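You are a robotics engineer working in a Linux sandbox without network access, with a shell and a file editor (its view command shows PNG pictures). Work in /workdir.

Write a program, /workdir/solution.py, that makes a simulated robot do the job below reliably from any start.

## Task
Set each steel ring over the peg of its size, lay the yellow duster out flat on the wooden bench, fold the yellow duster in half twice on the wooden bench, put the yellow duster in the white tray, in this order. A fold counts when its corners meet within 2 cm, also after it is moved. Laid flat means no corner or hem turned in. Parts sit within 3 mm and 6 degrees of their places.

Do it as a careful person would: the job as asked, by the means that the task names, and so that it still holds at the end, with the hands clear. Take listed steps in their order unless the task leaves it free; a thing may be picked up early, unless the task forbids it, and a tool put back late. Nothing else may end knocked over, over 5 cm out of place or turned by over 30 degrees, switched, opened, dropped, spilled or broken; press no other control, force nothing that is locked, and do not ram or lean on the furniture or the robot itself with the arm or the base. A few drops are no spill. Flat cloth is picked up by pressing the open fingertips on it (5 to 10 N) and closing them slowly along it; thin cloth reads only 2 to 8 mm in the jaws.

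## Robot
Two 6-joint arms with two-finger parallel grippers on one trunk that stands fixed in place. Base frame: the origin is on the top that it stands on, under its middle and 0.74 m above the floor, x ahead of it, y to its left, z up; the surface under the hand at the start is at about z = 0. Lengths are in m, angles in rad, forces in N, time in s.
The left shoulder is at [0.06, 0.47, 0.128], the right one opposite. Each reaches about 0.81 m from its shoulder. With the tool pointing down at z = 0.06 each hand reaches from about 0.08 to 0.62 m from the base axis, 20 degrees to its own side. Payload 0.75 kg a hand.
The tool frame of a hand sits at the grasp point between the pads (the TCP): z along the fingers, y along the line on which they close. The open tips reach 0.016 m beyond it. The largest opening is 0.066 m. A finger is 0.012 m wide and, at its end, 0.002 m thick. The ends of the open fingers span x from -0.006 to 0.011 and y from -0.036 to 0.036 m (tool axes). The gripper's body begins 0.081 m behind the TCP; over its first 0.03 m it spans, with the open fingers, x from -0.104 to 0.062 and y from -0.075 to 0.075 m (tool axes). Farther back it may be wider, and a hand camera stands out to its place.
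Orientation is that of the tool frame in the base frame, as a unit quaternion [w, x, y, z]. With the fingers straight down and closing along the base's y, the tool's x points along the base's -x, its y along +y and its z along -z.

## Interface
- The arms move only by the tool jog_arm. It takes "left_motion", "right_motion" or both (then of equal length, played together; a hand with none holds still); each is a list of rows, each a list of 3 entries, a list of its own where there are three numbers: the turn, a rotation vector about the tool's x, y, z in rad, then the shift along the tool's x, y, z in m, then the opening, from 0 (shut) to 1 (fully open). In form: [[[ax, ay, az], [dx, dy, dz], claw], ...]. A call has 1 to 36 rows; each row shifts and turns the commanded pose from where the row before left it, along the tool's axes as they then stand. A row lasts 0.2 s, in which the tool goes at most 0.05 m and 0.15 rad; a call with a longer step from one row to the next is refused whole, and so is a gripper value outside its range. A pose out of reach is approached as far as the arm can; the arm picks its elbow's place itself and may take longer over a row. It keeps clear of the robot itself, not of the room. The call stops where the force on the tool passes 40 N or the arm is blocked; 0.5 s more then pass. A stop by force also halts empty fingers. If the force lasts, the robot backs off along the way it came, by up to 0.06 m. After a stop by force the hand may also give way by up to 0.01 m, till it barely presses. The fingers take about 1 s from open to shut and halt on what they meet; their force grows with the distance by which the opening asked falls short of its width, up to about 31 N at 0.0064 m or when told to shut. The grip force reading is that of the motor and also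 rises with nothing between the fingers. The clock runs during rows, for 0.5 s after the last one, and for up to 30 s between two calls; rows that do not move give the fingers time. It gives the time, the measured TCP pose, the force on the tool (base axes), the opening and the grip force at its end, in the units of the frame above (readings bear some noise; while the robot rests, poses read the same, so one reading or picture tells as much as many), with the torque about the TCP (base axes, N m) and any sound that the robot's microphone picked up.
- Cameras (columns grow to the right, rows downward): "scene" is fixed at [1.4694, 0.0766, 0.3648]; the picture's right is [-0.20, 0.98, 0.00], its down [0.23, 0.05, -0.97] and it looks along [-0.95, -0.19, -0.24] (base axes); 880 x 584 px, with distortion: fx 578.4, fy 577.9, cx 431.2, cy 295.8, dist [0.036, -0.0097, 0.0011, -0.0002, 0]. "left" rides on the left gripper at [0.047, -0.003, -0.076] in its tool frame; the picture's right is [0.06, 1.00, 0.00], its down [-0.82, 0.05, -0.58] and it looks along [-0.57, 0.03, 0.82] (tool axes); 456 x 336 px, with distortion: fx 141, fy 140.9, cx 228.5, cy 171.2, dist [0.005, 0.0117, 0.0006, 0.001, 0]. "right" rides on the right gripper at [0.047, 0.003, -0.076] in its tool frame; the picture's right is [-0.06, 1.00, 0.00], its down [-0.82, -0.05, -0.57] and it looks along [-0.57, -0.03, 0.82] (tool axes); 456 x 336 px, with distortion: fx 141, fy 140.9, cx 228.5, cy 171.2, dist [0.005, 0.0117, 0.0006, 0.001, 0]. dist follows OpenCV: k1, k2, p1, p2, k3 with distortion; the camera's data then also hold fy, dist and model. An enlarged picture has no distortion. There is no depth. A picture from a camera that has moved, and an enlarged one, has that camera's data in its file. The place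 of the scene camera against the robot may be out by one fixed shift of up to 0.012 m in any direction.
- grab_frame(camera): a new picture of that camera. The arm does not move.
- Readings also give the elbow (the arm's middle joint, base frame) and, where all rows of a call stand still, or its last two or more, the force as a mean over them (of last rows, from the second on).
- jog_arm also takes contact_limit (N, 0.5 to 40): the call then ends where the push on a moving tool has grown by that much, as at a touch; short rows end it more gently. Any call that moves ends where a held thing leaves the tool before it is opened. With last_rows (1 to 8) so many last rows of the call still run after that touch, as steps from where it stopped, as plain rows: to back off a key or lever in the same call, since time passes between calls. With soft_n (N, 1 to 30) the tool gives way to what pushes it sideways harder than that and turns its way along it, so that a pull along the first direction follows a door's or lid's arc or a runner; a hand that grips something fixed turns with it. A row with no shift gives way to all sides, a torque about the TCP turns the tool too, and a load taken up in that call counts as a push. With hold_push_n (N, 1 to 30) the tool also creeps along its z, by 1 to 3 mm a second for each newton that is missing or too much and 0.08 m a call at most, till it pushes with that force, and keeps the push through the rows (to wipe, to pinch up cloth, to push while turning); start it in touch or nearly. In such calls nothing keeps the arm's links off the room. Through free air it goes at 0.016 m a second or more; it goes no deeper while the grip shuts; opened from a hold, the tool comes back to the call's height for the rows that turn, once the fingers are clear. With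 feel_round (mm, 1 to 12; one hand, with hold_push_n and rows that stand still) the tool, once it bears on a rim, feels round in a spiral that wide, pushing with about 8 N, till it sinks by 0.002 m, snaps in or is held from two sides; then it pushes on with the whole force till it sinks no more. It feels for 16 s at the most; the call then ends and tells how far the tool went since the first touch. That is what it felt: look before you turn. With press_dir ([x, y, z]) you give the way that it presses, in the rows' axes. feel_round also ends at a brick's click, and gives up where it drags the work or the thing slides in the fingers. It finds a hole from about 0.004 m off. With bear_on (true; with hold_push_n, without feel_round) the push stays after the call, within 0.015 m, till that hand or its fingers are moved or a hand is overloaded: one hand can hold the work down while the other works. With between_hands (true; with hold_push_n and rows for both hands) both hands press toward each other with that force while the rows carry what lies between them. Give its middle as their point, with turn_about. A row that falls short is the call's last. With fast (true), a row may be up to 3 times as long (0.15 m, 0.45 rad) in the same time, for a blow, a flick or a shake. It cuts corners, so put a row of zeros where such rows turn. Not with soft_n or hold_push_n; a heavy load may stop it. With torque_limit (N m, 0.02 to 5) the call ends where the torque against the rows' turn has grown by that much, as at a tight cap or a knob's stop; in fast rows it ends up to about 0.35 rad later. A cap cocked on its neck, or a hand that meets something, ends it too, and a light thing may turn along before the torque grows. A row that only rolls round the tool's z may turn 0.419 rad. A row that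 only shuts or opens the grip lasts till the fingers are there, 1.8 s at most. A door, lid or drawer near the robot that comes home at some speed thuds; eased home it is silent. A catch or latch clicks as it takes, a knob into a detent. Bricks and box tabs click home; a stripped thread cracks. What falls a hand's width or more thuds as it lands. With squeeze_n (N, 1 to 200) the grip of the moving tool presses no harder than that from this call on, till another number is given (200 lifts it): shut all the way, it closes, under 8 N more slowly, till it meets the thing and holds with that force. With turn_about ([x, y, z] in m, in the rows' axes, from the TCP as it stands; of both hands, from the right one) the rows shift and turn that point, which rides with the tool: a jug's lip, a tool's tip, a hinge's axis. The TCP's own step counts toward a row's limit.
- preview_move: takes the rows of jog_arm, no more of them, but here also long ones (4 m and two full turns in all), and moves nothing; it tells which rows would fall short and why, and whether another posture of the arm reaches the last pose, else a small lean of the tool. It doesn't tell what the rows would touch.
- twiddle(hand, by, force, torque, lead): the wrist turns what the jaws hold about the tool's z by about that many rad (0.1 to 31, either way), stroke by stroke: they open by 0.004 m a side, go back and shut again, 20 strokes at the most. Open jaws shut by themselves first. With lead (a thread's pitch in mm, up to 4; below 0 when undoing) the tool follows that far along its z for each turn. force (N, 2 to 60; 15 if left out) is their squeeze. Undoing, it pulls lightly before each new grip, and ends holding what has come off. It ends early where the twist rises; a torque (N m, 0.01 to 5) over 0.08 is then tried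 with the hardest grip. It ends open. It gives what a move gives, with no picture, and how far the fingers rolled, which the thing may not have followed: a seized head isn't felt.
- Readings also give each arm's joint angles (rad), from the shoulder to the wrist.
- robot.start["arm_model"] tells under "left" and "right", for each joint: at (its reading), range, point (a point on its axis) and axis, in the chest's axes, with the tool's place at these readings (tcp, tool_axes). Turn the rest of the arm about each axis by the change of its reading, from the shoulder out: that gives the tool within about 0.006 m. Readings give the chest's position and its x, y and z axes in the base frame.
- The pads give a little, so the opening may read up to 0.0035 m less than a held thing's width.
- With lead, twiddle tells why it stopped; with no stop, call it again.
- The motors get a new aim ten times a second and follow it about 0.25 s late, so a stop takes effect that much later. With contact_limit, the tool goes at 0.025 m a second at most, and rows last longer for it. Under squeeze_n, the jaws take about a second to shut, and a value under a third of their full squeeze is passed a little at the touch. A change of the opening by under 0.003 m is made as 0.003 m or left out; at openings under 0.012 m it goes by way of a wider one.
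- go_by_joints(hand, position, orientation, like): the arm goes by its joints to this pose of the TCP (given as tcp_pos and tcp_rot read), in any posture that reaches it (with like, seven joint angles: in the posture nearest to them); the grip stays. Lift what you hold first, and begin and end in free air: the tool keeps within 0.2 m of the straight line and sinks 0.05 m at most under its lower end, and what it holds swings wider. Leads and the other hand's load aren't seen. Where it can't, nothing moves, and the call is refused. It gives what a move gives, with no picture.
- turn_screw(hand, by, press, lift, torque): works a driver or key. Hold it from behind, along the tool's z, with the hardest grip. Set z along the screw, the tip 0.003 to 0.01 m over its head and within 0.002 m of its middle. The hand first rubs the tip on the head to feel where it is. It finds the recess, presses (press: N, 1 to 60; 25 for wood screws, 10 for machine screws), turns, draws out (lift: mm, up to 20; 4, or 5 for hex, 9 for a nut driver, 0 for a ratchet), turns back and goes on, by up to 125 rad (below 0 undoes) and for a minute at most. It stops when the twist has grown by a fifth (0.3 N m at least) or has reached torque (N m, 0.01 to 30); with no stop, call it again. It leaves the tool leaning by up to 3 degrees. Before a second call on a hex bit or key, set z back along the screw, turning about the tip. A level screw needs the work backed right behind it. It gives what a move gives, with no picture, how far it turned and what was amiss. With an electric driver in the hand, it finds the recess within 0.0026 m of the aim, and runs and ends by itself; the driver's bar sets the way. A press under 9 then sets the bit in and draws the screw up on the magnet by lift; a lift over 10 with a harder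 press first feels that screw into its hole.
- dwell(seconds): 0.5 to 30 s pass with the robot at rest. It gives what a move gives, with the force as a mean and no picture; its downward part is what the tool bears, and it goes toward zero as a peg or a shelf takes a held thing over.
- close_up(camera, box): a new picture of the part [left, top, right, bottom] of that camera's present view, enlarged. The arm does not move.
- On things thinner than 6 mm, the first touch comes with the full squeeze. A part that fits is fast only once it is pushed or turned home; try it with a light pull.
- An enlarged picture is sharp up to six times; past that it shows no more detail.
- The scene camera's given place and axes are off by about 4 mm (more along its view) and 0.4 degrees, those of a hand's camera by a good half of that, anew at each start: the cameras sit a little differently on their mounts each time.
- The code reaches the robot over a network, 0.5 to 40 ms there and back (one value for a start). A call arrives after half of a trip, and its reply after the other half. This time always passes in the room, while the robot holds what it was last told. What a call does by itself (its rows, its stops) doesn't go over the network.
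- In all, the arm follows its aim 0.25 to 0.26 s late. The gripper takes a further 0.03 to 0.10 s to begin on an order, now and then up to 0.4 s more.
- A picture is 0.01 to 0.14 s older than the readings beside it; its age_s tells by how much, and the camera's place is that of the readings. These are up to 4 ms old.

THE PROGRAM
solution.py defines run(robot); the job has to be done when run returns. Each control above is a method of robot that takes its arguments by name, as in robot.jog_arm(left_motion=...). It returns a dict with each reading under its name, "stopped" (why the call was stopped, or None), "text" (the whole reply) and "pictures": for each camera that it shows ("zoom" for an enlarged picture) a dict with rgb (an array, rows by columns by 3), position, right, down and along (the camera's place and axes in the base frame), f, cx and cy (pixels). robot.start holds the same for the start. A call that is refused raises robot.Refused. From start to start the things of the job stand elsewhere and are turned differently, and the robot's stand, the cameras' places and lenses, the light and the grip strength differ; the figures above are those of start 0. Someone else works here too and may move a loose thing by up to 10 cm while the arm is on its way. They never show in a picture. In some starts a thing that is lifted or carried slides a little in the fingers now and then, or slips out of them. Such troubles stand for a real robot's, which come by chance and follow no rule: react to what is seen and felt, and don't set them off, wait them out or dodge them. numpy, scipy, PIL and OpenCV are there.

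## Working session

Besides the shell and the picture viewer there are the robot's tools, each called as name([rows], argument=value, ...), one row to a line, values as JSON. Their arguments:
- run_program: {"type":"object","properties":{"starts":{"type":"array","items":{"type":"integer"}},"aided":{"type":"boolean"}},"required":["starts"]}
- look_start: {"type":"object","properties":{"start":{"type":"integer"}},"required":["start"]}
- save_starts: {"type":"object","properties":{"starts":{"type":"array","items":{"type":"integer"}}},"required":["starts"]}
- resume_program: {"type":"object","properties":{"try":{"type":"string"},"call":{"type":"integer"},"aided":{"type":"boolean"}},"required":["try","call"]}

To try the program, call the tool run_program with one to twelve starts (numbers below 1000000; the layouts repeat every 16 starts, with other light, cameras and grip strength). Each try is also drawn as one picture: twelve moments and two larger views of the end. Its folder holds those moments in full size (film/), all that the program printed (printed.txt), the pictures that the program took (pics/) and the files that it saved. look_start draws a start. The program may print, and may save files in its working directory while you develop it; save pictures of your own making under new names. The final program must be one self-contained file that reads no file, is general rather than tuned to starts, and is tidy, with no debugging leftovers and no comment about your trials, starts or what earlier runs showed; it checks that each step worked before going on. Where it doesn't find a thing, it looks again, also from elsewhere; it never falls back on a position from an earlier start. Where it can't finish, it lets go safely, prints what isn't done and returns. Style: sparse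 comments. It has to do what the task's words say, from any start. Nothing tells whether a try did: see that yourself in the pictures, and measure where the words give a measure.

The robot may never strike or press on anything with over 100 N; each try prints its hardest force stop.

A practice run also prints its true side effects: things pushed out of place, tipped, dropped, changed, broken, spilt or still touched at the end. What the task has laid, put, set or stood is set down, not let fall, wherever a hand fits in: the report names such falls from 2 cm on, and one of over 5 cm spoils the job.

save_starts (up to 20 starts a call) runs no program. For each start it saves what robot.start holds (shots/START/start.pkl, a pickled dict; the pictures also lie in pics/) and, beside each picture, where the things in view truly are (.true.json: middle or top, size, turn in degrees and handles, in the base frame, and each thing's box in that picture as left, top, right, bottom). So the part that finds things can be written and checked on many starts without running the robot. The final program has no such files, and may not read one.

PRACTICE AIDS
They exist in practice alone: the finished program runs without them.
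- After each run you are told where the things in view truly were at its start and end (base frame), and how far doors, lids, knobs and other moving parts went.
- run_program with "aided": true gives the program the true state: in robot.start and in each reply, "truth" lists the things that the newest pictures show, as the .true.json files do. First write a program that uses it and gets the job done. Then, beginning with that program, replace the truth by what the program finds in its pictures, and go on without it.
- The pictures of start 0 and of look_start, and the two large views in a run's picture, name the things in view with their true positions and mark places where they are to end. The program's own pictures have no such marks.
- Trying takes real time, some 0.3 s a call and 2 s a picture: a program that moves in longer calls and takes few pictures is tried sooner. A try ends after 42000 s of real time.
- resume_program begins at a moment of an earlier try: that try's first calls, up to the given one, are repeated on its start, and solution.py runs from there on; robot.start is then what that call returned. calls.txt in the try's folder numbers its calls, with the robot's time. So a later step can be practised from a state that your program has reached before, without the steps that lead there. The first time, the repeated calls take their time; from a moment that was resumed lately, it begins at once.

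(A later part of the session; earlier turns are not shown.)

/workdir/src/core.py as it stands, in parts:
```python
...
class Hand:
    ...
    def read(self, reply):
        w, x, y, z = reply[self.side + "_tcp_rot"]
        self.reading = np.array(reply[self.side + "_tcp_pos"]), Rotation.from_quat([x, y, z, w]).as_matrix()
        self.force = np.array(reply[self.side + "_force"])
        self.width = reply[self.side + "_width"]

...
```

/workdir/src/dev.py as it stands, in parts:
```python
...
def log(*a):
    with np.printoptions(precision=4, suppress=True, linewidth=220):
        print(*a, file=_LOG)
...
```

```bash
cd /workdir && for s in 21 22 23 24 25 27 28; do echo "== $s"; grep -E "^(GRASP|HELD|OVER|PLACED|TROUBLE|SEATED)" runs/010_start$s/log.txt | sed -E 's/score //; s/ +/ /g; s/ringz [-0-9.]+ //' | cut -c1-150 | uniq | head -48; done
```

```text
== 21
GRASP right 8 [ 0.3533 -0.2027 0.0132] tilt 15 swing 81 tool 31 err [-0.7 3.3 1.2] 26
HELD 8 0.43 was [ 3.9 1.7 14.9] 16.4 seen [-2.1 0.8 16.8] 42.9 lean [-5.7 17.7] relerr [ 3.8 1.8 -2.8] tilt 17
GRASP right 8 [ 0.2567 -0.0439 0.0071] tilt 0 swing 0 tool 16 err [1.7 2.1 0.1] 0
HELD 8 0.89 was [-0.1 -0.5 10.7] 15.8 seen [ 1.5 1. 10.5] 16.5 lean [ 0.4 -7.4] relerr [-3.1 -0.2 1.7] tilt 8
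OVER 8 [ 1.7 -2. 11. ] 0
HELD 8 0.91 was [ 1.5 1. 10.5] 16.1 seen [-0.9 1. 15.1] 12.7 lean [ 1.3 -10.2] relerr [ 0.8 1.2 -1.8] tilt 7
OVER 8 [-0.3 -2. 13. ] 2
HELD 8 0.9 was [-0.9 1. 15.1] 14.4 seen [-1.3 1.1 15.7] 12.2 lean [ 2. -11.2] relerr [ 1.3 1.4 -1.6] tilt 7
OVER 8 [-3.3 -8. 12. ] 3
GRASP right 8 [ 0.2553 -0.0476 0.007 ] tilt 0 swing 0 tool 16 err [2.3 1.4 0. ] 0
TROUBLE the 8 mm ring slipped out
GRASP right 24 [ 0.4267 -0.1458 0.0168] tilt 0 swing 0 tool 0 err [ 2.7 3.2 -0.2] 0
HELD 24 0.84 was [ 1.3 0.3 12. ] -0.0 seen [ 0.4 0.9 14.5] -2.0 lean [ 0.6 -1.7] relerr [-0.3 3.8 -1.7] tilt 0
OVER 24 [-0.1 -3. 11. ] 1
PLACED 24 0.95 off [0.4 0.6] z 43.7 tilt 2.4 true [ 0.9 -2. -10. ] 0
GRASP right 16 [ 0.4953 -0.2222 0.017 ] tilt 0 swing 0 tool 0 err [3.3 3.8 0. ] 0
HELD 16 0.83 was [ 1.5 0.4 10.3] -0.1 seen [ 0.6 0.9 12.1] -1.8 lean [ 3.3 -10. ] relerr [-0.9 -1.8 -0.7] tilt 9
OVER 16 [ 1.7 1. 15. ] 1
PLACED 16 0.95 off [-0.6 -0.5] z 45.3 tilt 2.6 true [ 0.7 2. -10. ] 0
GRASP right 20 [ 0.4339 -0.0433 0.0069] tilt 0 swing 0 tool 0 err [ 1.9 3.7 -0.1] 0
HELD 20 0.85 was [ 0.6 -0.4 8.8] -0.3 seen [ 0.8 1. 11.7] -2.4 lean [ 0.4 -1.8] relerr [-0.6 1.7 -1.4] tilt 0
OVER 20 [ 1.3 -1. 15. ] 1
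PLACED 20 0.96 off [-0.9 0.7] z 44.2 tilt 2.4 true [ 0.3 0. -10. ] 0
GRASP right 30 [ 0.6295 -0.2112 0.0169] tilt 0 swing 0 tool 9 err [ 3.5 4.8 -0.1] 0
TROUBLE a finger came down on something
GRASP right 30 [ 0.6299 -0.2113 0.0169] tilt 0 swing 0 tool 11 err [ 3.9 4.7 -0.1] 0
HELD 30 0.84 was [-1.1 -0.7 15.5] 11.0 seen [ 0.2 0.7 16. ] 9.9 lean [ 0.2 -0.6] relerr [-0.9 5.9 -0.5] tilt 1
OVER 30 [-0. -5. 11.] 1
PLACED 30 0.96 off [0.2 0.4] z 43.4 tilt 1.9 true [ 1. -4. -10.] 0
TROUBLE the 12 mm ring is not where it was
GRASP right 8 [ 0.4715 -0.1763 0.0171] tilt 0 swing 0 tool 18 err [3.5 4.7 0.1] 0
HELD 8 0.86 was [-1. 0.2 11.2] 18.5 seen [-0. 1.1 9.3] 18.5 lean [ 2.5 -8.6] relerr [-3.1 -5.6 2.6] tilt 9
OVER 8 [ 1.7 6. 10. ] 0
HELD 8 0.87 was [-0. 1.1 9.3] 18.5 seen [0.4 1.2 9.2] 18.9 lean [ 2.2 -7.2] relerr [-3.5 -5.5 2. ] tilt 8
OVER 8 [ 2.7 7. 10. ] 0
HELD 8 0.87 was [0.4 1.2 9.2] 18.7 seen [0.2 1.2 9.4] 18.9 lean [ 2.3 -7.4] relerr [-3.2 -5.4 2.2] tilt 8
OVER 8 [ 2.7 4. 13. ] 4
GRASP right 8 [ 0.2622 -0.0372 0.0071] tilt 0 swing 0 tool 18 err [2.2 2.8 0.1] 0
HELD 8 0.86 was [-0.2 -1.2 11.1] 18.3 seen [ 1.1 1.2 10.4] 18.7 lean [ 2.2 -8.2] relerr [-3.4 -6. 2.3] tilt 9
OVER 8 [2.7 5. 8. ] 0
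HELD 8 0.88 was [ 1.1 1.2 10.4] 18.5 seen [ 1.2 1.2 10.4] 18.6 lean [ 1.8 -7.6] relerr [-3.2 -6.3 1.8] tilt 8
OVER 8 [3.7 6. 8. ] 0
HELD 8 0.88 was [ 1.2 1.2 10.4] 18.6 seen [ 1.1 1.1 10.3] 18.5 lean [ 2. -7.5] relerr [-3.4 -5.4 1.9] tilt 8
OVER 8 [2.7 6. 8. ] 0
GRASP right 8 [ 0.2607 -0.0372 0.0071] tilt 0 swing 0 tool 18 err [1.7 2.8 0.1] 0
TROUBLE the 8 mm ring slipped out
TROUBLE the 12 mm ring is not where it was
GRASP right 8 [ 0.2567 -0.0448 0.007 ] tilt 0 swing 0 tool 18 err [ 2.7 2.2 -0. ] 0
== 22
GRASP right 20 [ 0.3235 -0.2651 0.007 ] tilt 0 swing 0 tool 0 err [0.5 0.9 0. ] 0
HELD 20 0.9 was [-0.2 -0.5 11.2] -0.1 seen [-1.8 -1.3 12.7] -1.9 lean [ 1. -1.] relerr [-0.1 -0.1 -0.8] tilt 1
OVER 20 [-0.7 0. 12. ] 1
PLACED 20 0.94 off [ 0. -0.1] z 44.3 tilt 2.0 true [ 1.3 1. -10. ] 0
GRASP right 12 [ 0.4041 -0.1918 0.0169] tilt 0 swing 0 tool 7 err [ 0.1 1.2 -0.1] 0
HELD 12 0.78 was [ 1.4 -0.9 12.7] 6.9 seen [-3. -1.5 13.5] 3.6 lean [ 4.6 -13.2] relerr [ 0.6 0.4 -0.8] tilt 11
OVER 12 [ 0.2 1. 12. ] 1
PLACED 12 0.92 off [-1.1 0.3] z 45.7 tilt 1.5 true [ 0.2 1. -10. ] 0
GRASP right 24 [ 0.3553 -0.1135 0.0144] tilt 20 swing -50 tool 20 err [0.3 1.5 0.4] 18
HELD 24 0.86 was [ 0.9 -0.3 11.6] 0.5 seen [ 0.6 -1.1 12.1] 0.2 lean [-0.2 -0. ] relerr [-0.2 -0.1 -1.3] tilt 2
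OVER 24 [-0.1 0. 14. ] 2
PLACED 24 0.94 off [ 0.1 -0.3] z 44.1 tilt 2.2 true [ 0.9 1. -10. ] 0
GRASP right 16 [ 0.5152 -0.2129 0.017 ] tilt 0 swing 0 tool 0 err [ 0.2 2.1 -0. ] 0
HELD 16 0.87 was [ 0.9 -0.2 10.7] 0.1 seen [ 0. -1.1 11.8] -1.5 lean [ 3.9 -9.4] relerr [-0.6 0.5 -1.3] tilt 9
OVER 16 [ 0.7 1. 12. ] 1
HELD 16 0.86 was [ 0. -1.1 11.8] -0.7 seen [-0.2 -1.2 11.7] -2.1 lean [ 4.2 -9.2] relerr [-0.5 -0.3 -1.2] tilt 8
OVER 16 [ 1.7 0. 12. ] 1
PLACED 16 0.95 off [-1. 0.] z 45.7 tilt 2.7 true [ 0.7 1. -10. ] 0
GRASP right 8 [ 0.466 -0.0757 0.0071] tilt 0 swing 0 tool 16 err [-1. 1.3 0.1] 0
HELD 8 0.89 was [ 2.2 -2.2 12.1] 16.1 seen [-0.1 -1. 14.6] 12.4 lean [ 3.6 -11.6] relerr [ 1.5 0.7 -1.7] tilt 8
OVER 8 [ 0.7 -4. 16. ] 2
HELD 8 0.9 was [-0.1 -1. 14.6] 14.3 seen [-0.3 -1.1 14.9] 12.4 lean [ 3.8 -10.7] relerr [ 1. -2.5 -1.9] tilt 8
OVER 8 [-1.3 3. 13. ] 0
PLACED 8 0.92 off [-0.5 -0.4] z 45.2 tilt 1.3 true [ 1.7 3. -10. ] 0
GRASP right 30 [ 0.6752 -0.0649 0.007 ] tilt 0 swing 10 tool 44 err [-0.8 3.1 -0. ] 0
GRASP right 30 [ 0.2626 -0.0334 0.007 ] tilt 0 swing 0 tool 0 err [-1.4 0.6 -0. ] 0
HELD 30 0.81 was [ 0.7 -1.3 12.5] -0.0 seen [ 0.4 -0.9 15.5] 1.5 lean [-0.3 2. ] relerr [-0.8 1.6 -0.9] tilt 3
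OVER 30 [ 1. -1. 12.] 2
PLACED 30 0.95 off [-0. 0.3] z 43.9 tilt 2.4 true [ 1. -2. -10.] 0
SEATED {8, 12, 16, 20, 24, 30}
== 23
GRASP right 20 [ 0.3732 -0.1376 0.017 ] tilt 0 swing 0 tool 0 err [-6.8 -2.6 0. ] 0
HELD 20 0.88 was [ 2. 0.8 12.5] -0.1 seen [-0.3 0.9 13.8] -3.0 lean [-0.2 -1.9] relerr [-0.5 -0.2 -0.5] tilt 1
OVER 20 [ 0.3 0. 12. ] 1
HELD 20 0.88 was [-0.3 0.9 13.8] -1.6 seen [-0.4 0.9 13.5] -2.8 lean [-0.6 -0.5] relerr [-0.9 -0.1 -0.3] tilt 2
OVER 20 [ 1.3 -1. 13. ] 2
PLACED 20 0.93 off [-0.7 0.4] z 45.4 tilt 3.0 true [ 0.3 0. -10. ] 0
GRASP right 8 [ 0.4571 -0.1995 0.0171] tilt 0 swing 0 tool 14 err [-6.9 -1.5 0.1] 0
HELD 8 0.87 was [ 0. -0.8 11.6] 14.1 seen [-1.5 0.9 14.8] 9.9 lean [ 2.2 -12.1] relerr [ 1.6 1. -1.6] tilt 8
OVER 8 [-1.3 -4. 7. ] 1
HELD 8 0.86 was [-1.5 0.9 14.8] 12.0 seen [-1.8 0.9 15.1] 9.0 lean [ 3. -12.] relerr [ 1.1 0.3 -2.2] tilt 8
OVER 8 [-2.3 -2. 10. ] 4
HELD 8 0.87 was [-1.8 0.9 15.1] 10.5 seen [-1.9 1. 15.2] 8.6 lean [ 3.4 -12.9] relerr [ 1.7 0.7 -2.1] tilt 9
OVER 8 [-2.3 -6. 15. ] 3
GRASP right 8 [ 0.2529 -0.0447 0.0067] tilt 10 swing 60 tool 24 err [-7.1 -1.7 -0.3] 0
SEATED {20}
== 24
GRASP right 24 [ 0.3396 -0.1517 0.007 ] tilt 0 swing -20 tool 0 err [2.6 4.3 0. ] 0
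HELD 24 0.9 was [ 0.1 -1.2 12.1] -0.0 seen [-0.8 -0.3 12.9] -3.4 lean [-0.5 -2.7] relerr [-0.7 -0.3 -0.3] tilt 1
OVER 24 [-0.1 0. 10. ] 1
PLACED 24 0.94 off [-0.1 -0.4] z 44.6 tilt 2.3 true [ -0.1 0. -10. ] 0
GRASP right 20 [ 0.4406 -0.1301 0.0169] tilt 0 swing 0 tool 0 err [ 2.6 4.9 -0.1] 0
HELD 20 0.91 was [-0.3 -0.6 11.6] 0.2 seen [-2.7 0.5 11.8] -4.1 lean [ 0.6 -3.1] relerr [ 0.5 1.1 -0.8] tilt 1
OVER 20 [-0.7 -1. 11. ] 2
PLACED 20 0.95 off [0.6 0.5] z 45.6 tilt 2.6 true [ 0.3 0. -10. ] 0
GRASP right 30 [ 0.3987 -0.0313 0.0068] tilt 7 swing -20 tool 7 err [ 2.7 4.7 -0.2] 0
HELD 30 0.87 was [ 0.2 0.6 12.1] 0.0 seen [-0.2 0. 12.3] 3.5 lean [-2.9 3.9] relerr [-1.3 -0.3 -0.1] tilt 7
OVER 30 [ 1. 0. 11.] 4
PLACED 30 0.94 off [-1.2 -0. ] z 44.4 tilt 2.1 true [ -0. 0. -10.] 0
GRASP right 16 [ 0.5798 -0.1787 0.0171] tilt 0 swing 0 tool 2 err [2.8 5.3 0.1] 0
HELD 16 0.91 was [-1. -0.7 11.2] 2.3 seen [-2.3 -0.4 12.3] -2.0 lean [ 1.9 -9.1] relerr [-0.4 0.2 -0.5] tilt 5
OVER 16 [ 1.7 -1. 14. ] 2
HELD 16 0.89 was [-2.3 -0.4 12.3] 0.2 seen [-2.1 -0.3 12. ] -1.7 lean [ 2.5 -9.6] relerr [-0.6 0.3 -0.3] tilt 6
OVER 16 [-2.3 -2. 13. ] 3
HELD 16 0.9 was [-2.1 -0.3 12. ] -0.8 seen [-2.1 -0.4 12.1] -1.8 lean [ 1.9 -8.8] relerr [-0.3 0.7 -0.4] tilt 5
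OVER 16 [ 1.7 -1. 16. ] 3
GRASP right 16 [ 0.2528 -0.0502 0.007 ] tilt 0 swing 0 tool 0 err [ 2.8 3.8 -0. ] 0
HELD 16 0.87 was [ 1.8 -0.6 12.5] -0.2 seen [-0.3 -0.3 13.2] -3.3 lean [ 3.2 -10.8] relerr [-0.3 0.6 -0.6] tilt 8
OVER 16 [-0.3 0. 11. ] 2
HELD 16 0.88 was [-0.3 -0.3 13.2] -1.7 seen [-0.5 -0.1 13.3] -3.9 lean [ 2.5 -10. ] relerr [-0.2 0.8 -1.2] tilt 7
OVER 16 [ 0.7 0. 13. ] 2
PLACED 16 0.94 off [-0.7 0.2] z 46.1 tilt 2.6 true [ 0.7 0. -10. ] 0
GRASP right 8 [ 0.6927 -0.1677 0.017 ] tilt 0 swing 0 tool 30 err [ 3.7 6.3 -0. ] 0
HELD 8 0.76 was [ 1.7 -0. 13.8] 29.8 seen [ 0.7 -0.1 13.6] 30.7 lean [-2.2 2.1] relerr [-1. -0. 0.] tilt 2
OVER 8 [-0.3 -1. 11. ] 0
HELD 8 0.87 was [ 0.7 -0.1 13.6] 30.2 seen [ 0.2 -0.5 16.2] 28.5 lean [-1.7 -1.3] relerr [ 0.1 0.7 -0.8] tilt 2
OVER 8 [-0.3 -1. 11. ] 1
HELD 8 0.75 was [ 0.2 -0.5 16.2] 29.4 seen [ 0.6 -0.2 14.9] 30.8 lean [-2. 1.9] relerr [-1.4 0.9 0.9] tilt 2
OVER 8 [ 0.7 -1. 10. ] 0
PLACED 8 0.89 off [-1. -0.2] z 49.2 tilt 3.2 true [ 0.7 0. -10. ] 0
GRASP right 8 [ 0.6615 -0.296 0.0428] tilt 5 swing 20 tool 19 err [-0.5 5. 9.8] 0
TROUBLE the 8 mm ring was not gripped well
GRASP right 8 [ 0.6616 -0.2964 0.0437] tilt 4 swing -20 tool 20 err [-0.4 4.6 10.7] 0
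TROUBLE the 8 mm ring was not gripped well
TROUBLE that ring needs no moving
GRASP right 12 [0.6209 0.0024 0.0072] tilt 0 swing 0 tool 41 err [1.9 5.4 0.2] 0
TROUBLE a finger came down on something
GRASP right 12 [0.6211 0.0024 0.0071] tilt 0 swing 0 tool 41 err [2.1 5.4 0.1] 0
GRASP right 12 [ 0.2628 -0.0338 0.007 ] tilt 0 swing 0 tool 7 err [ 2.8 4.2 -0. ] 0
HELD 12 0.85 was [ 0.1 -4.4 12.5] 6.9 seen [-1.4 -0.2 13.5] 2.6 lean [ 3.2 -14.5] relerr [-0.1 1.4 -1.2] tilt 11
OVER 12 [ 0.2 -1. 14. ] 2
HELD 12 0.84 was [-1.4 -0.2 13.5] 4.8 seen [-1.4 -0.3 13.5] 2.6 lean [ 2.9 -13.6] relerr [ 0.4 1.1 -0.9] tilt 10
OVER 12 [ 0.2 -1. 10. ] 3
PLACED 12 0.94 off [-1. 0.3] z 46.1 tilt 1.4 true [ 1.2 -1. -10. ] 0
SEATED {8, 12, 16, 20, 24, 30}
== 25
GRASP right 20 [ 0.267 -0.0392 0.0071] tilt 0 swing 0 tool 0 err [ 6. -5.2 0.1] 0
HELD 20 0.9 was [-0.5 -2.2 11.6] -0.5 seen [-2.4 -1.7 9.7] -5.0 lean [ 3.6 -9.8] relerr [-2. 2.5 3.5] tilt 6
OVER 20 [ 1.3 -2. 10. ] 3
HELD 20 0.9 was [-2.4 -1.7 9.7] -2.8 seen [-2.4 -1.7 9.6] -5.3 lean [ 4.3 -9.8] relerr [-3. 3. 3.] tilt 7
OVER 20 [ 1.3 -3. 6. ] 4
PLACED 20 0.95 off [0.5 0.8] z 49.0 tilt 1.4 true [ 0.3 -1. -10. ] 0
GRASP right 24 [ 0.3513 -0.0368 0.0147] tilt 18 swing -50 tool 18 err [ 5.3 -7.8 1.7] 14
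TROUBLE the 24 mm ring was not gripped well
TROUBLE the 24 mm ring is not where it was
GRASP right 20 [ 0.5269 -0.208 0.0435] tilt 3 swing 10 tool -3 err [-0.1 -7. 10.5] 0
TROUBLE the 20 mm ring was not gripped well
GRASP right 20 [ 0.5282 -0.2069 0.0434] tilt 2 swing 10 tool -2 err [-0.8 -7.9 10.4] 0
TROUBLE the 20 mm ring was not gripped well
GRASP right 20 [ 0.5283 -0.2067 0.0439] tilt 1 swing -10 tool -1 err [-0.7 -7.7 10.9] 0
TROUBLE the 20 mm ring was not gripped well
GRASP right 20 [ 0.5273 -0.206 0.0435] tilt 2 swing -10 tool -1 err [-0.7 -7. 10.5] 0
TROUBLE the 20 mm ring was not gripped well
GRASP right 20 [ 0.5274 -0.2052 0.0435] tilt 2 swing 10 tool -2 err [-0.6 -7.2 10.5] 0
TROUBLE the 20 mm ring was not gripped well
GRASP right 20 [ 0.5286 -0.2048 0.0437] tilt 2 swing 0 tool -2 err [-0.4 -7.8 10.7] 0
HELD 20 0.9 was [ 0. -4.5 10.1] -0.2 seen [-0.8 -1.8 16.6] 1.1 lean [-0.6 -5.8] relerr [-3.3 2.8 4.3] tilt 2
OVER 20 [ 2.3 -2. 8. ] 3
PLACED 20 0.96 off [1.6 0.4] z 50.6 tilt 2.1 true [ 1.3 0. -10. ] 0
GRASP right 20 [ 0.5281 -0.206 0.0436] tilt 2 swing -10 tool -2 err [-0.9 -8. 10.6] 0
TROUBLE the 20 mm ring was not gripped well
GRASP right 20 [ 0.5277 -0.2031 0.0429] tilt 3 swing 0 tool -3 err [-0.3 -8.1 9.9] 0
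HELD 20 0.9 was [ 1.7 -4.2 10.7] 0.7 seen [-1.5 -1.8 17.1] -2.5 lean [ 0.6 -7.6] relerr [-2.6 2.2 3. ] tilt 3
OVER 20 [ 2.3 -3. 7. ] 0
PLACED 20 0.95 off [ 1.2 -0.1] z 50.0 tilt 1.3 true [ 0.3 -1. -10. ] 0
GRASP right 20 [ 0.5278 -0.2051 0.0436] tilt 2 swing -10 tool -2 err [-0.2 -7.1 10.6] 0
HELD 20 0.9 was [-0.9 -4.8 10. ] -0.1 seen [-1.2 -1.1 17.5] 2.3 lean [-0.6 -4.5] relerr [-3.5 1.2 3.7] tilt 0
OVER 20 [3.3 0. 9. ] 4
HELD 20 0.91 was [-1.2 -1.1 17.5] 1.1 seen [-1.5 -1.5 18.5] 2.6 lean [ 0.1 -5. ] relerr [-2.6 1.7 2.9] tilt 1
OVER 20 [ 2.3 0. 10. ] 5
PLACED 20 0.95 off [ 1.9 -1.9] z 53.1 tilt 2.4 true [ 1.3 0. -7. ] 1
GRASP right 20 [ 0.5267 -0.202 0.047 ] tilt 2 swing -10 tool -2 err [-0.3 -7. 11. ] 1
HELD 20 0.9 was [-2.4 -2.4 8.2] -0.6 seen [-3.4 -0.6 15.9] -4.7 lean [ 3.3 -9.7] relerr [-1.5 2.7 2.9] tilt 6
OVER 20 [ 0.3 -1. 6. ] 1
PLACED 20 0.96 off [ 2.5 -0.7] z 49.5 tilt 1.5 true [ 0.3 0. -10. ] 0
GRASP right 20 [ 0.5274 -0.2033 0.0433] tilt 2 swing 0 tool -2 err [-0.6 -7.3 10.3] 0
HELD 20 0.91 was [-1. -4.2 13.1] -0.4 seen [-3.8 -0.9 19. ] -3.5 lean [ 2.2 -9. ] relerr [-2.2 2. 2.9] tilt 5
OVER 20 [ 1.3 -1. 6. ] 2
PLACED 20 0.96 off [1.2 0.1] z 49.6 tilt 2.3 true [ 1.3 0. -10. ] 0
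GRASP right 20 [ 0.5282 -0.2021 0.0429] tilt 2 swing 10 tool -2 err [-0.8 -7.1 9.9] 0
HELD 20 0.92 was [-0.5 -4.7 10.3] 0.1 seen [-2.7 -1.7 16.2] -0.4 lean [ 0.1 -7.5] relerr [-3.3 2.2 3.5] tilt 4
OVER 20 [1.3 1. 8. ] 1
HELD 20 0.91 was [-2.7 -1.7 16.2] -0.2 seen [-3.1 -1.7 16.3] -3.8 lean [ 2.5 -9.5] relerr [-2. 1.7 4.1] tilt 6
OVER 20 [ 2.3 -2. 8. ] 2
== 27
GRASP right 24 [ 0.3439 -0.2312 0.0071] tilt 0 swing -10 tool 0 err [ 8.9 -4.2 0.1] 0
HELD 24 0.87 was [ 0.2 -2.7 11.6] -0.2 seen [ 1.1 0.2 11.7] -2.2 lean [ 0.9 -1.1] relerr [-0.9 -2.3 -0.4] tilt 1
OVER 24 [ 0.9 1. 11. ] 1
PLACED 24 0.94 off [-0.3 -0.6] z 44.8 tilt 2.3 true [ 0.9 1. -10. ] 0
GRASP right 8 [ 0.3316 -0.1267 0.0168] tilt 0 swing 0 tool 16 err [ 9.6 -4.7 9.8] 0
TROUBLE the 8 mm ring was not gripped well
GRASP right 8 [ 0.3599 -0.0839 0.0169] tilt 0 swing 0 tool 16 err [10.9 -5.9 9.9] 0
HELD 8 0.87 was [-0.7 -0.3 10. ] 15.9 seen [-3.4 -0.2 22.4] 10.9 lean [ 4.6 -12.9] relerr [ 1.4 0. -1.3] tilt 9
OVER 8 [-0.3 -5. 13. ] 5
HELD 8 0.87 was [-3.4 -0.2 22.4] 10.9 seen [-3.9 -0.4 22.8] 10.2 lean [ 4.2 -12.1] relerr [ 1.2 -3.8 -0.7] tilt 8
OVER 8 [-0.3 3. 14. ] 3
HELD 8 0.83 was [-3.9 -0.4 22.8] 10.6 seen [-4.3 -0.4 21.7] 0.5 lean [ 7.3 -23.4] relerr [ 1.4 -4.3 -0.3] tilt 19
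GRASP right 8 [ 0.2584 -0.0407 0.0169] tilt 0 swing 0 tool 16 err [12.4 -2.7 9.9] 0
HELD 8 0.88 was [ 0.4 -1.7 11. ] 16.1 seen [-0.8 -0.3 22.8] 10.0 lean [ 4.2 -13.9] relerr [ 2. -3.7 -0.8] tilt 9
OVER 8 [-0.3 1. 12. ] 3
GRASP right 8 [ 0.2582 -0.0424 0.0169] tilt 0 swing 0 tool 16 err [12.2 -3.4 9.9] 0
HELD 8 0.88 was [ 1.8 0.2 11.8] 16.0 seen [ 0.6 -0.3 23.2] 10.5 lean [ 3.6 -13.6] relerr [ 1.3 -6. -0.2] tilt 9
OVER 8 [-1.3 7. 13. ] 2
GRASP right 8 [ 0.2582 -0.0424 0.0169] tilt 0 swing 0 tool 16 err [13.2 -2.4 9.9] 0
HELD 8 0.88 was [-0.6 -0.5 9. ] 15.8 seen [-0.7 -0.3 19.3] 11.2 lean [ 4.1 -12.3] relerr [ 0.8 -6.4 -0.6] tilt 9
OVER 8 [-1.3 6. 8. ] 2
HELD 8 0.88 was [-0.7 -0.3 19.3] 13.5 seen [-1. -0.3 19.7] 10.4 lean [ 4.7 -12.3] relerr [ 2. -5.6 -0.1] tilt 8
OVER 8 [-1.3 6. 12. ] 3
HELD 8 0.88 was [-1. -0.3 19.7] 12.0 seen [-0.9 -0. 19.4] 10.5 lean [ 5.3 -12.6] relerr [ 1. -5.5 -0.3] tilt 9
OVER 8 [-1.3 6. 7. ] 2
GRASP right 8 [ 0.2591 -0.0427 0.0169] tilt 0 swing 0 tool 16 err [12.1 -2.7 9.9] 0
HELD 8 0.88 was [ 0.5 -1. 10.9] 16.3 seen [-0.6 -0.2 21.5] 10.6 lean [ 4.1 -13.3] relerr [ 2. -5.1 -0.8] tilt 9
OVER 8 [-1.3 6. 12. ] 1
HELD 8 0.87 was [-0.6 -0.2 21.5] 10.6 seen [-1. -0.3 21.7] 8.3 lean [ 5. -15.7] relerr [ 2. -5.4 -0.3] tilt 11
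OVER 8 [-0.3 4. 13. ] 2
GRASP right 8 [ 0.2575 -0.0441 0.0169] tilt 0 swing 0 tool 16 err [12.5 -3.1 9.9] 0
HELD 8 0.87 was [ 0.3 -0.9 10.5] 15.8 seen [-0.1 0. 20.1] 10.8 lean [ 5. -12.8] relerr [ 1.1 -5.6 0.3] tilt 9
OVER 8 [-0.3 5. 12. ] 3
HELD 8 0.87 was [-0.1 0. 20.1] 10.8 seen [-0.3 -0. 19.8] 9.3 lean [ 7.6 -14.2] relerr [ 0.8 -6.1 0.4] tilt 11
OVER 8 [-2.3 5. 8. ] 3
PLACED 8 0.91 off [-0. 0.3] z 48.6 tilt 1.4 true [ -0.3 6. -10. ] 0
GRASP right 16 [ 0.5295 -0.208 0.0173] tilt 0 swing 0 tool 0 err [10.5 -8. 0.3] 0
HELD 16 0.79 was [ 0.7 -0.6 10.8] 0.6 seen [ 0.9 -0.2 10.3] -2.0 lean [ 4.5 -10.3] relerr [-1. -2.8 1. ] tilt 9
OVER 16 [ 0.7 2. 11. ] 1
HELD 16 0.82 was [ 0.9 -0.2 10.3] -0.7 seen [ 1. -0.1 10.1] -1.6 lean [ 3.6 -8.7] relerr [-0.2 -3.2 0.7] tilt 7
OVER 16 [ 0.7 1. 11. ] 2
PLACED 16 0.94 off [-0.4 0.5] z 47.8 tilt 2.9 true [ 0.7 2. -10. ] 0
GRASP right 20 [ 0.4375 -0.0964 0.0133] tilt 14 swing 50 tool -14 err [12.5 -6.4 0.3] 17
HELD 20 0.9 was [ 1.5 -1.4 8.3] 0.0 seen [ 1.1 -0. 7.6] 0.1 lean [1.7 1.3] relerr [-0.7 -1. 1.4] tilt 4
OVER 20 [ 1.3 -1. 12. ] 3
PLACED 20 0.95 off [-0.1 0.1] z 46.9 tilt 3.0 true [ 0.3 0. -10. ] 0
GRASP right 30 [ 0.5775 -0.1318 0.0172] tilt 0 swing 0 tool 7 err [12.5 -8.8 0.2] 0
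HELD 30 0.82 was [-1.3 -0.9 13.3] 7.0 seen [ 1. 0.1 11.5] 5.5 lean [ 0.5 -0.4] relerr [-1. 4.1 1.9] tilt 1
== 28
GRASP right 24 [ 0.3585 -0.1467 0.0124] tilt 16 swing -40 tool 16 err [14.5 -4.7 0.4] 13
HELD 24 0.9 was [ 1.3 -0.4 11.9] 0.1 seen [ 0.6 0.5 13. ] 0.1 lean [-3. -0.3] relerr [-1.1 -0.8 -0.7] tilt 5
OVER 24 [ 1.9 -1. 12. ] 4
PLACED 24 0.93 off [-0.4 -0.3] z 44.5 tilt 2.0 true [ 0.9 0. -10. ] 0
TROUBLE the 20 mm ring is not where it was
GRASP right 16 [ 0.5348 -0.1873 0.0171] tilt 0 swing 0 tool 0 err [13.8 -8.3 0.1] 0
HELD 16 0.86 was [-1.6 -4. 10.8] -0.2 seen [-1.8 0.7 11.7] -4.0 lean [ 3.1 -11.7] relerr [-1.1 -1.5 -0.9] tilt 8
OVER 16 [-0.3 0. 15. ] 2
HELD 16 0.85 was [-1.8 0.7 11.7] -2.1 seen [-1.8 0.5 11.6] -3.8 lean [ 3.4 -11.3] relerr [-1.1 -1.2 -0.8] tilt 8
OVER 16 [ 1.7 1. 14. ] 3
HELD 16 0.86 was [-1.8 0.5 11.6] -3.0 seen [-1.8 0.4 11.8] -4.3 lean [ 3.3 -11.5] relerr [-0.4 -1.3 -1.3] tilt 8
OVER 16 [ 1.7 0. 14. ] 3
PLACED 16 0.93 off [-0.3 -0. ] z 46.1 tilt 3.4 true [ 0.7 0. -10. ] 0
GRASP right 8 [ 0.4455 -0.0358 0.0072] tilt 0 swing 0 tool 16 err [16.5 -8.8 0.2] 0
HELD 8 0.81 was [ 1. 0.8 11.7] 16.2 seen [-0.5 0.9 10.5] 16.2 lean [ 0.8 -8.1] relerr [-3.6 -0.9 1. ] tilt 8
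OVER 8 [ 3.7 0. 17. ] 1
HELD 8 0.83 was [-0.5 0.9 10.5] 16.2 seen [-0.8 0.8 10.6] 15.9 lean [ 0.4 -6.7] relerr [-3.2 -1.6 1.7] tilt 6
OVER 8 [2.7 0. 9. ] 0
HELD 8 0.88 was [-0.8 0.8 10.6] 16.1 seen [-2.9 0.9 14.4] 12.6 lean [ 0.5 -10.3] relerr [ 1. -0.1 -2. ] tilt 7
OVER 8 [-0.3 0. 14. ] 2
GRASP right 8 [ 0.2584 -0.0415 0.0071] tilt 0 swing 0 tool 16 err [16.4 -4.5 0.1] 0
HELD 8 0.85 was [-0.3 1.1 11.7] 15.9 seen [ 0.7 0.8 11.3] 18.6 lean [ 0.2 -5.7] relerr [-2.5 -1.2 0.9] tilt 5
OVER 8 [ 1.7 -1. 9. ] 1
HELD 8 0.85 was [ 0.7 0.8 11.3] 17.2 seen [ 0.9 0.6 11.2] 18.8 lean [-0.3 -4.8] relerr [-2.8 -1. 1.1] tilt 5
OVER 8 [ 3.7 0. 10. ] 1
HELD 8 0.85 was [ 0.9 0.6 11.2] 18.0 seen [ 0.8 0.7 11.1] 18.7 lean [ 0.1 -5.3] relerr [-2.7 -1.7 0.5] tilt 5
OVER 8 [ 2.7 0. 11. ] 0
GRASP right 8 [ 0.2596 -0.0382 0.0071] tilt 0 swing 0 tool 16 err [16.6 -4.2 0.1] 0
TROUBLE the 8 mm ring slipped out
GRASP right 30 [ 0.6871 -0.1357 0.0169] tilt 0 swing 0 tool 34 err [ 15.1 -13.7 -0.1] 0
GRASP right 30 [ 0.2564 -0.035 0.016 ] tilt 20 swing 40 tool -20 err [17.4 -4. -0. ] 20
TROUBLE the 30 mm ring slipped out
GRASP left 12 [0.639 0.0425 0.0069] tilt 0 swing 0 tool 39 err [ 9. -2.5 -0.1] 0
TROUBLE a finger came down on something
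GRASP left 12 [0.6396 0.0432 0.0069] tilt 0 swing 0 tool 39 err [ 9.6 -1.8 -0.1] 0
GRASP right 30 [ 0.2402 -0.0365 0.0069] tilt 0 swing 0 tool 0 err [19.2 -4.5 -0.1] 0
TROUBLE a finger came down on something
GRASP right 30 [ 0.2397 -0.0364 0.007 ] tilt 0 swing 0 tool 0 err [18.7 -4.4 0. ] 0
TROUBLE a finger came down on something
GRASP right 30 [ 0.2397 -0.0363 0.007 ] tilt 0 swing 0 tool 0 err [18.7 -4.3 0. ] 0
TROUBLE a finger came down on something
GRASP right 30 [ 0.2395 -0.0364 0.007 ] tilt 0 swing 0 tool 0 err [18.5 -4.4 0. ] 0
TROUBLE a finger came down on something
GRASP right 30 [ 0.2396 -0.0361 0.007 ] tilt 0 swing 0 tool 0 err [18.6 -4.1 -0. ] 0
TROUBLE a finger came down on something
GRASP right 30 [ 0.2398 -0.0362 0.007 ] tilt 0 swing 0 tool 0 err [18.8 -4.2 0. ] 0
TROUBLE a finger came down on something
GRASP right 30 [ 0.2396 -0.0363 0.007 ] tilt 0 swing 0 tool 0 err [18.6 -4.3 0. ] 0
```

```bash
cd /workdir
python3 - <<'E'
import re,glob
for f in sorted(glob.glob('runs/010_start*/log.txt')):
    L=open(f).read().split('\n'); s=f.split('start')[1][:2]
    if s in('25','27','21'): continue
    for i,l in enumerate(L):
        if l.startswith('OVER'):
            out=[];j=i+1
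            while j+1<len(L) and L[j+1].startswith('   sunk'):
                v=[float(x) for x in L[j+1].split('[')[1].split(']')[0].split()]; F=eval(L[j].split(' F ')[1].split(' w')[0]); out.append(f'{-v[2]:.1f}/{F[2]:.0f}'); j+=2
            e=[float(x) for x in L[i-1].split('[')[1].split(']')[0].split()] if 'ease' in L[i-1] else [0,0,0]
            ok=any(x.startswith('PLACED') for x in L[j:j+5])
            print(s,re.sub(' +',' ',l[5:]),'ez',round(e[2],1),' '.join(out),'OK' if ok else 'FAIL',end=' | ' if ok else '\n')
    print()
E
```

```text
16 8 [-2.3 0. 14. ] 4 ez 0.4 6.2/2 8.2/4 FAIL
16 8 [ 2.7 0. 11. ] 1 ez 1.3 3.9/5 4.0/11 FAIL
16 8 [ 1.7 -1. 11. ] 1 ez 0.8 2.7/2 5.3/7 FAIL

17 20 [ 0.3 0. 12. ] 1 ez 0.1 1.9/2 FAIL
17 20 [ 1.3 1. 14. ] 1 ez 1.7 4.3/2 7.8/8 FAIL
17 20 [ 1.3 0. 12. ] 2 ez -0.6 5.6/1 10.7/2 17.0/2 OK | 17 24 [ 0.9 0. 13. ] 2 ez 1.6 5.1/1 10.8/2 17.5/2 OK | 17 16 [ 0.7 0. 13. ] 1 ez 1.1 4.5/2 10.3/2 16.6/1 OK | 17 12 [ 0.2 -1. 14. ] 1 ez 0.8 4.7/2 12.1/2 18.8/2 OK | 17 8 [-2.3 1. 8. ] 2 ez -6.0 7.8/1 9.4/2 19.1/1 OK | 17 30 [-0. -1. 12.] 8 ez -0.2 5.5/2 12.2/1 17.5/6 OK | 
18 24 [ 0.9 0. 11. ] 2 ez -0.6 5.2/0 7.1/8 FAIL
18 24 [ 1.9 0. 11. ] 2 ez -0.1 5.6/0 10.7/2 17.1/1 OK | 18 8 [-0.3 -1. 12. ] 5 ez -0.2 6.0/2 9.9/2 15.3/2 OK | 18 12 [-1.8 0. 11. ] 2 ez -0.5 2.3/2 FAIL
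18 12 [ 0.2 1. 14. ] 2 ez 2.8 3.5/1 6.7/5 FAIL
18 12 [ 0.2 -1. 15. ] 2 ez 3.0 1.6/1 FAIL
18 12 [ 0.2 -1. 16. ] 3 ez 4.1 0.4/1 FAIL
18 12 [-0.8 0. 11. ] 3 ez -1.0 5.1/1 9.8/2 14.4/2 OK | 18 30 [ 1. 0. 11.] 0 ez -0.8 6.4/0 11.9/2 17.5/3 OK | 18 20 [1.3 0. 7. ] 1 ez -3.6 7.6/-1 12.8/3 18.6/3 OK | 18 16 [ 1.7 1. 13. ] 1 ez 1.5 -0.5/2 FAIL
18 16 [ 0.7 -1. 11. ] 2 ez -0.9 6.8/2 12.2/2 18.6/1 OK | 
19 12 [ 1.2 -1. 14. ] 2 ez 2.0 1.9/2 FAIL
19 12 [ 0.2 0. 12. ] 2 ez 0.1 4.4/2 9.6/3 16.5/2 OK | 19 20 [ 0.3 0. 14. ] 2 ez 1.5 1.9/1 FAIL
19 20 [ 2.3 0. 14. ] 2 ez 2.0 3.8/2 7.6/6 FAIL
19 20 [ 0.3 0. 12. ] 2 ez 0.1 6.2/2 12.0/2 17.8/3 OK | 19 8 [-0.3 -1. 12. ] 2 ez -1.3 7.2/2 11.3/4 17.8/3 OK | 19 16 [-0.3 0. 12. ] 5 ez -0.6 6.0/2 12.0/3 18.0/2 OK | 19 30 [ 1. 0. 11.] 1 ez -1.1 7.0/1 13.3/2 18.9/1 OK | 19 24 [-0.1 -1. 11. ] 1 ez -0.8 5.9/1 12.0/2 17.6/1 OK | 
20 8 [-1.3 -1. 16. ] 4 ez 2.7 5.1/1 8.2/2 FAIL
20 8 [-2.3 -1. 15. ] 4 ez 1.7 2.1/1 FAIL
20 8 [-1.3 -1. 11. ] 3 ez -2.4 8.2/3 10.0/-0 16.0/1 OK | 20 20 [ 0.3 0. 14. ] 4 ez 1.4 3.6/0 8.2/2 FAIL
20 20 [ 1.3 0. 14. ] 3 ez 1.0 5.6/2 10.5/2 16.5/2 OK | 20 16 [ 0.7 -1. 17. ] 2 ez 3.3 0.3/1 FAIL
20 16 [-0.3 -1. 11. ] 3 ez -2.0 5.9/0 10.7/1 14.5/1 OK | 20 24 [ 2.9 1. 12. ] 2 ez -0.0 5.3/0 9.8/1 16.4/3 OK | 20 12 [ 3.2 1. 14. ] 1 ez 4.0 1.5/2 FAIL
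20 12 [ 2.2 -2. 11. ] 0 ez 1.6 2.0/2 FAIL
20 12 [ 1.2 1. 13. ] 1 ez 2.8 0.4/1 FAIL
20 30 [ 3. 3. 11.] 2 ez -0.7 5.3/2 7.9/9 FAIL
20 30 [ 3. 1. 11.] 2 ez -0.4 7.1/2 14.3/1 20.4/2 OK | 20 12 [-0.8 -2. 12. ] 1 ez -0.7 5.9/-1 7.9/1 FAIL
20 12 [ 0.2 -2. 8. ] 5 ez -3.7 6.2/3 13.9/0 20.1/-0 OK | 
22 20 [-0.7 0. 12. ] 1 ez -0.0 6.0/2 12.1/2 17.8/2 OK | 22 12 [ 0.2 1. 12. ] 1 ez -0.7 5.3/2 12.1/1 15.3/2 OK | 22 24 [-0.1 0. 14. ] 2 ez 1.3 4.7/3 9.6/1 15.9/2 OK | 22 16 [ 0.7 1. 12. ] 1 ez -0.1 3.2/2 7.7/4 FAIL
22 16 [ 1.7 0. 12. ] 1 ez -0.5 6.7/2 12.9/1 18.5/2 OK | 22 8 [ 0.7 -4. 16. ] 2 ez 2.8 3.7/2 6.1/7 FAIL
22 8 [-1.3 3. 13. ] 0 ez -1.2 8.2/1 10.3/-0 16.6/0 OK | 22 30 [ 1. -1. 12.] 2 ez 0.0 5.0/1 10.9/2 17.0/1 OK | 
23 20 [ 0.3 0. 12. ] 1 ez 0.3 4.5/1 7.4/5 FAIL
23 20 [ 1.3 -1. 13. ] 2 ez 1.0 5.9/1 12.1/2 17.9/1 OK | 23 8 [-1.3 -4. 7. ] 1 ez -5.6 5.8/4 5.9/6 FAIL
23 8 [-2.3 -2. 10. ] 4 ez -2.7 5.5/0 7.0/2 FAIL
23 8 [-2.3 -6. 15. ] 3 ez 1.8 2.3/-1 FAIL

24 24 [-0.1 0. 10. ] 1 ez -1.6 8.0/2 14.4/2 20.0/2 OK | 24 20 [-0.7 -1. 11. ] 2 ez -0.7 4.7/2 9.4/2 14.9/2 OK | 24 30 [ 1. 0. 11.] 4 ez -0.9 7.2/1 12.8/1 18.1/2 OK | 24 16 [ 1.7 -1. 14. ] 2 ez 2.0 -0.2/2 FAIL
24 16 [-2.3 -2. 13. ] 3 ez 0.9 -0.5/1 FAIL
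24 16 [ 1.7 -1. 16. ] 3 ez 3.9 1.6/2 FAIL
24 16 [-0.3 0. 11. ] 2 ez -1.3 2.4/1 FAIL
24 16 [ 0.7 0. 13. ] 2 ez 0.7 5.9/2 10.9/2 16.5/2 OK | 24 8 [-0.3 -1. 11. ] 0 ez 0.8 4.4/2 7.5/2 FAIL
24 8 [-0.3 -1. 11. ] 1 ez -0.6 3.0/2 5.4/2 FAIL
24 8 [ 0.7 -1. 10. ] 0 ez -0.0 4.6/3 11.2/3 16.5/3 OK | 24 12 [ 0.2 -1. 14. ] 2 ez 2.0 -1.7/2 FAIL
24 12 [ 0.2 -1. 10. ] 3 ez -2.5 7.0/2 8.5/1 13.2/1 OK | 
28 24 [ 1.9 -1. 12. ] 4 ez 0.6 6.1/1 12.1/1 18.0/2 OK | 28 16 [-0.3 0. 15. ] 2 ez 2.6 -2.4/1 FAIL
28 16 [ 1.7 1. 14. ] 3 ez 1.7 2.7/2 7.2/3 FAIL
28 16 [ 1.7 0. 14. ] 3 ez 1.3 3.4/2 9.8/2 16.1/2 OK | 28 8 [ 3.7 0. 17. ] 1 ez 8.4 -3.7/2 FAIL
28 8 [2.7 0. 9. ] 0 ez -0.4 3.9/5 3.9/9 FAIL
28 8 [-0.3 0. 14. ] 2 ez 0.6 3.7/-1 5.7/0 FAIL
28 8 [ 1.7 -1. 9. ] 1 ez -0.8 2.8/2 4.6/10 FAIL
28 8 [ 3.7 0. 10. ] 1 ez 0.2 4.1/8 4.2/13 FAIL
28 8 [ 2.7 0. 11. ] 0 ez 1.6 0.8/2 FAIL
```

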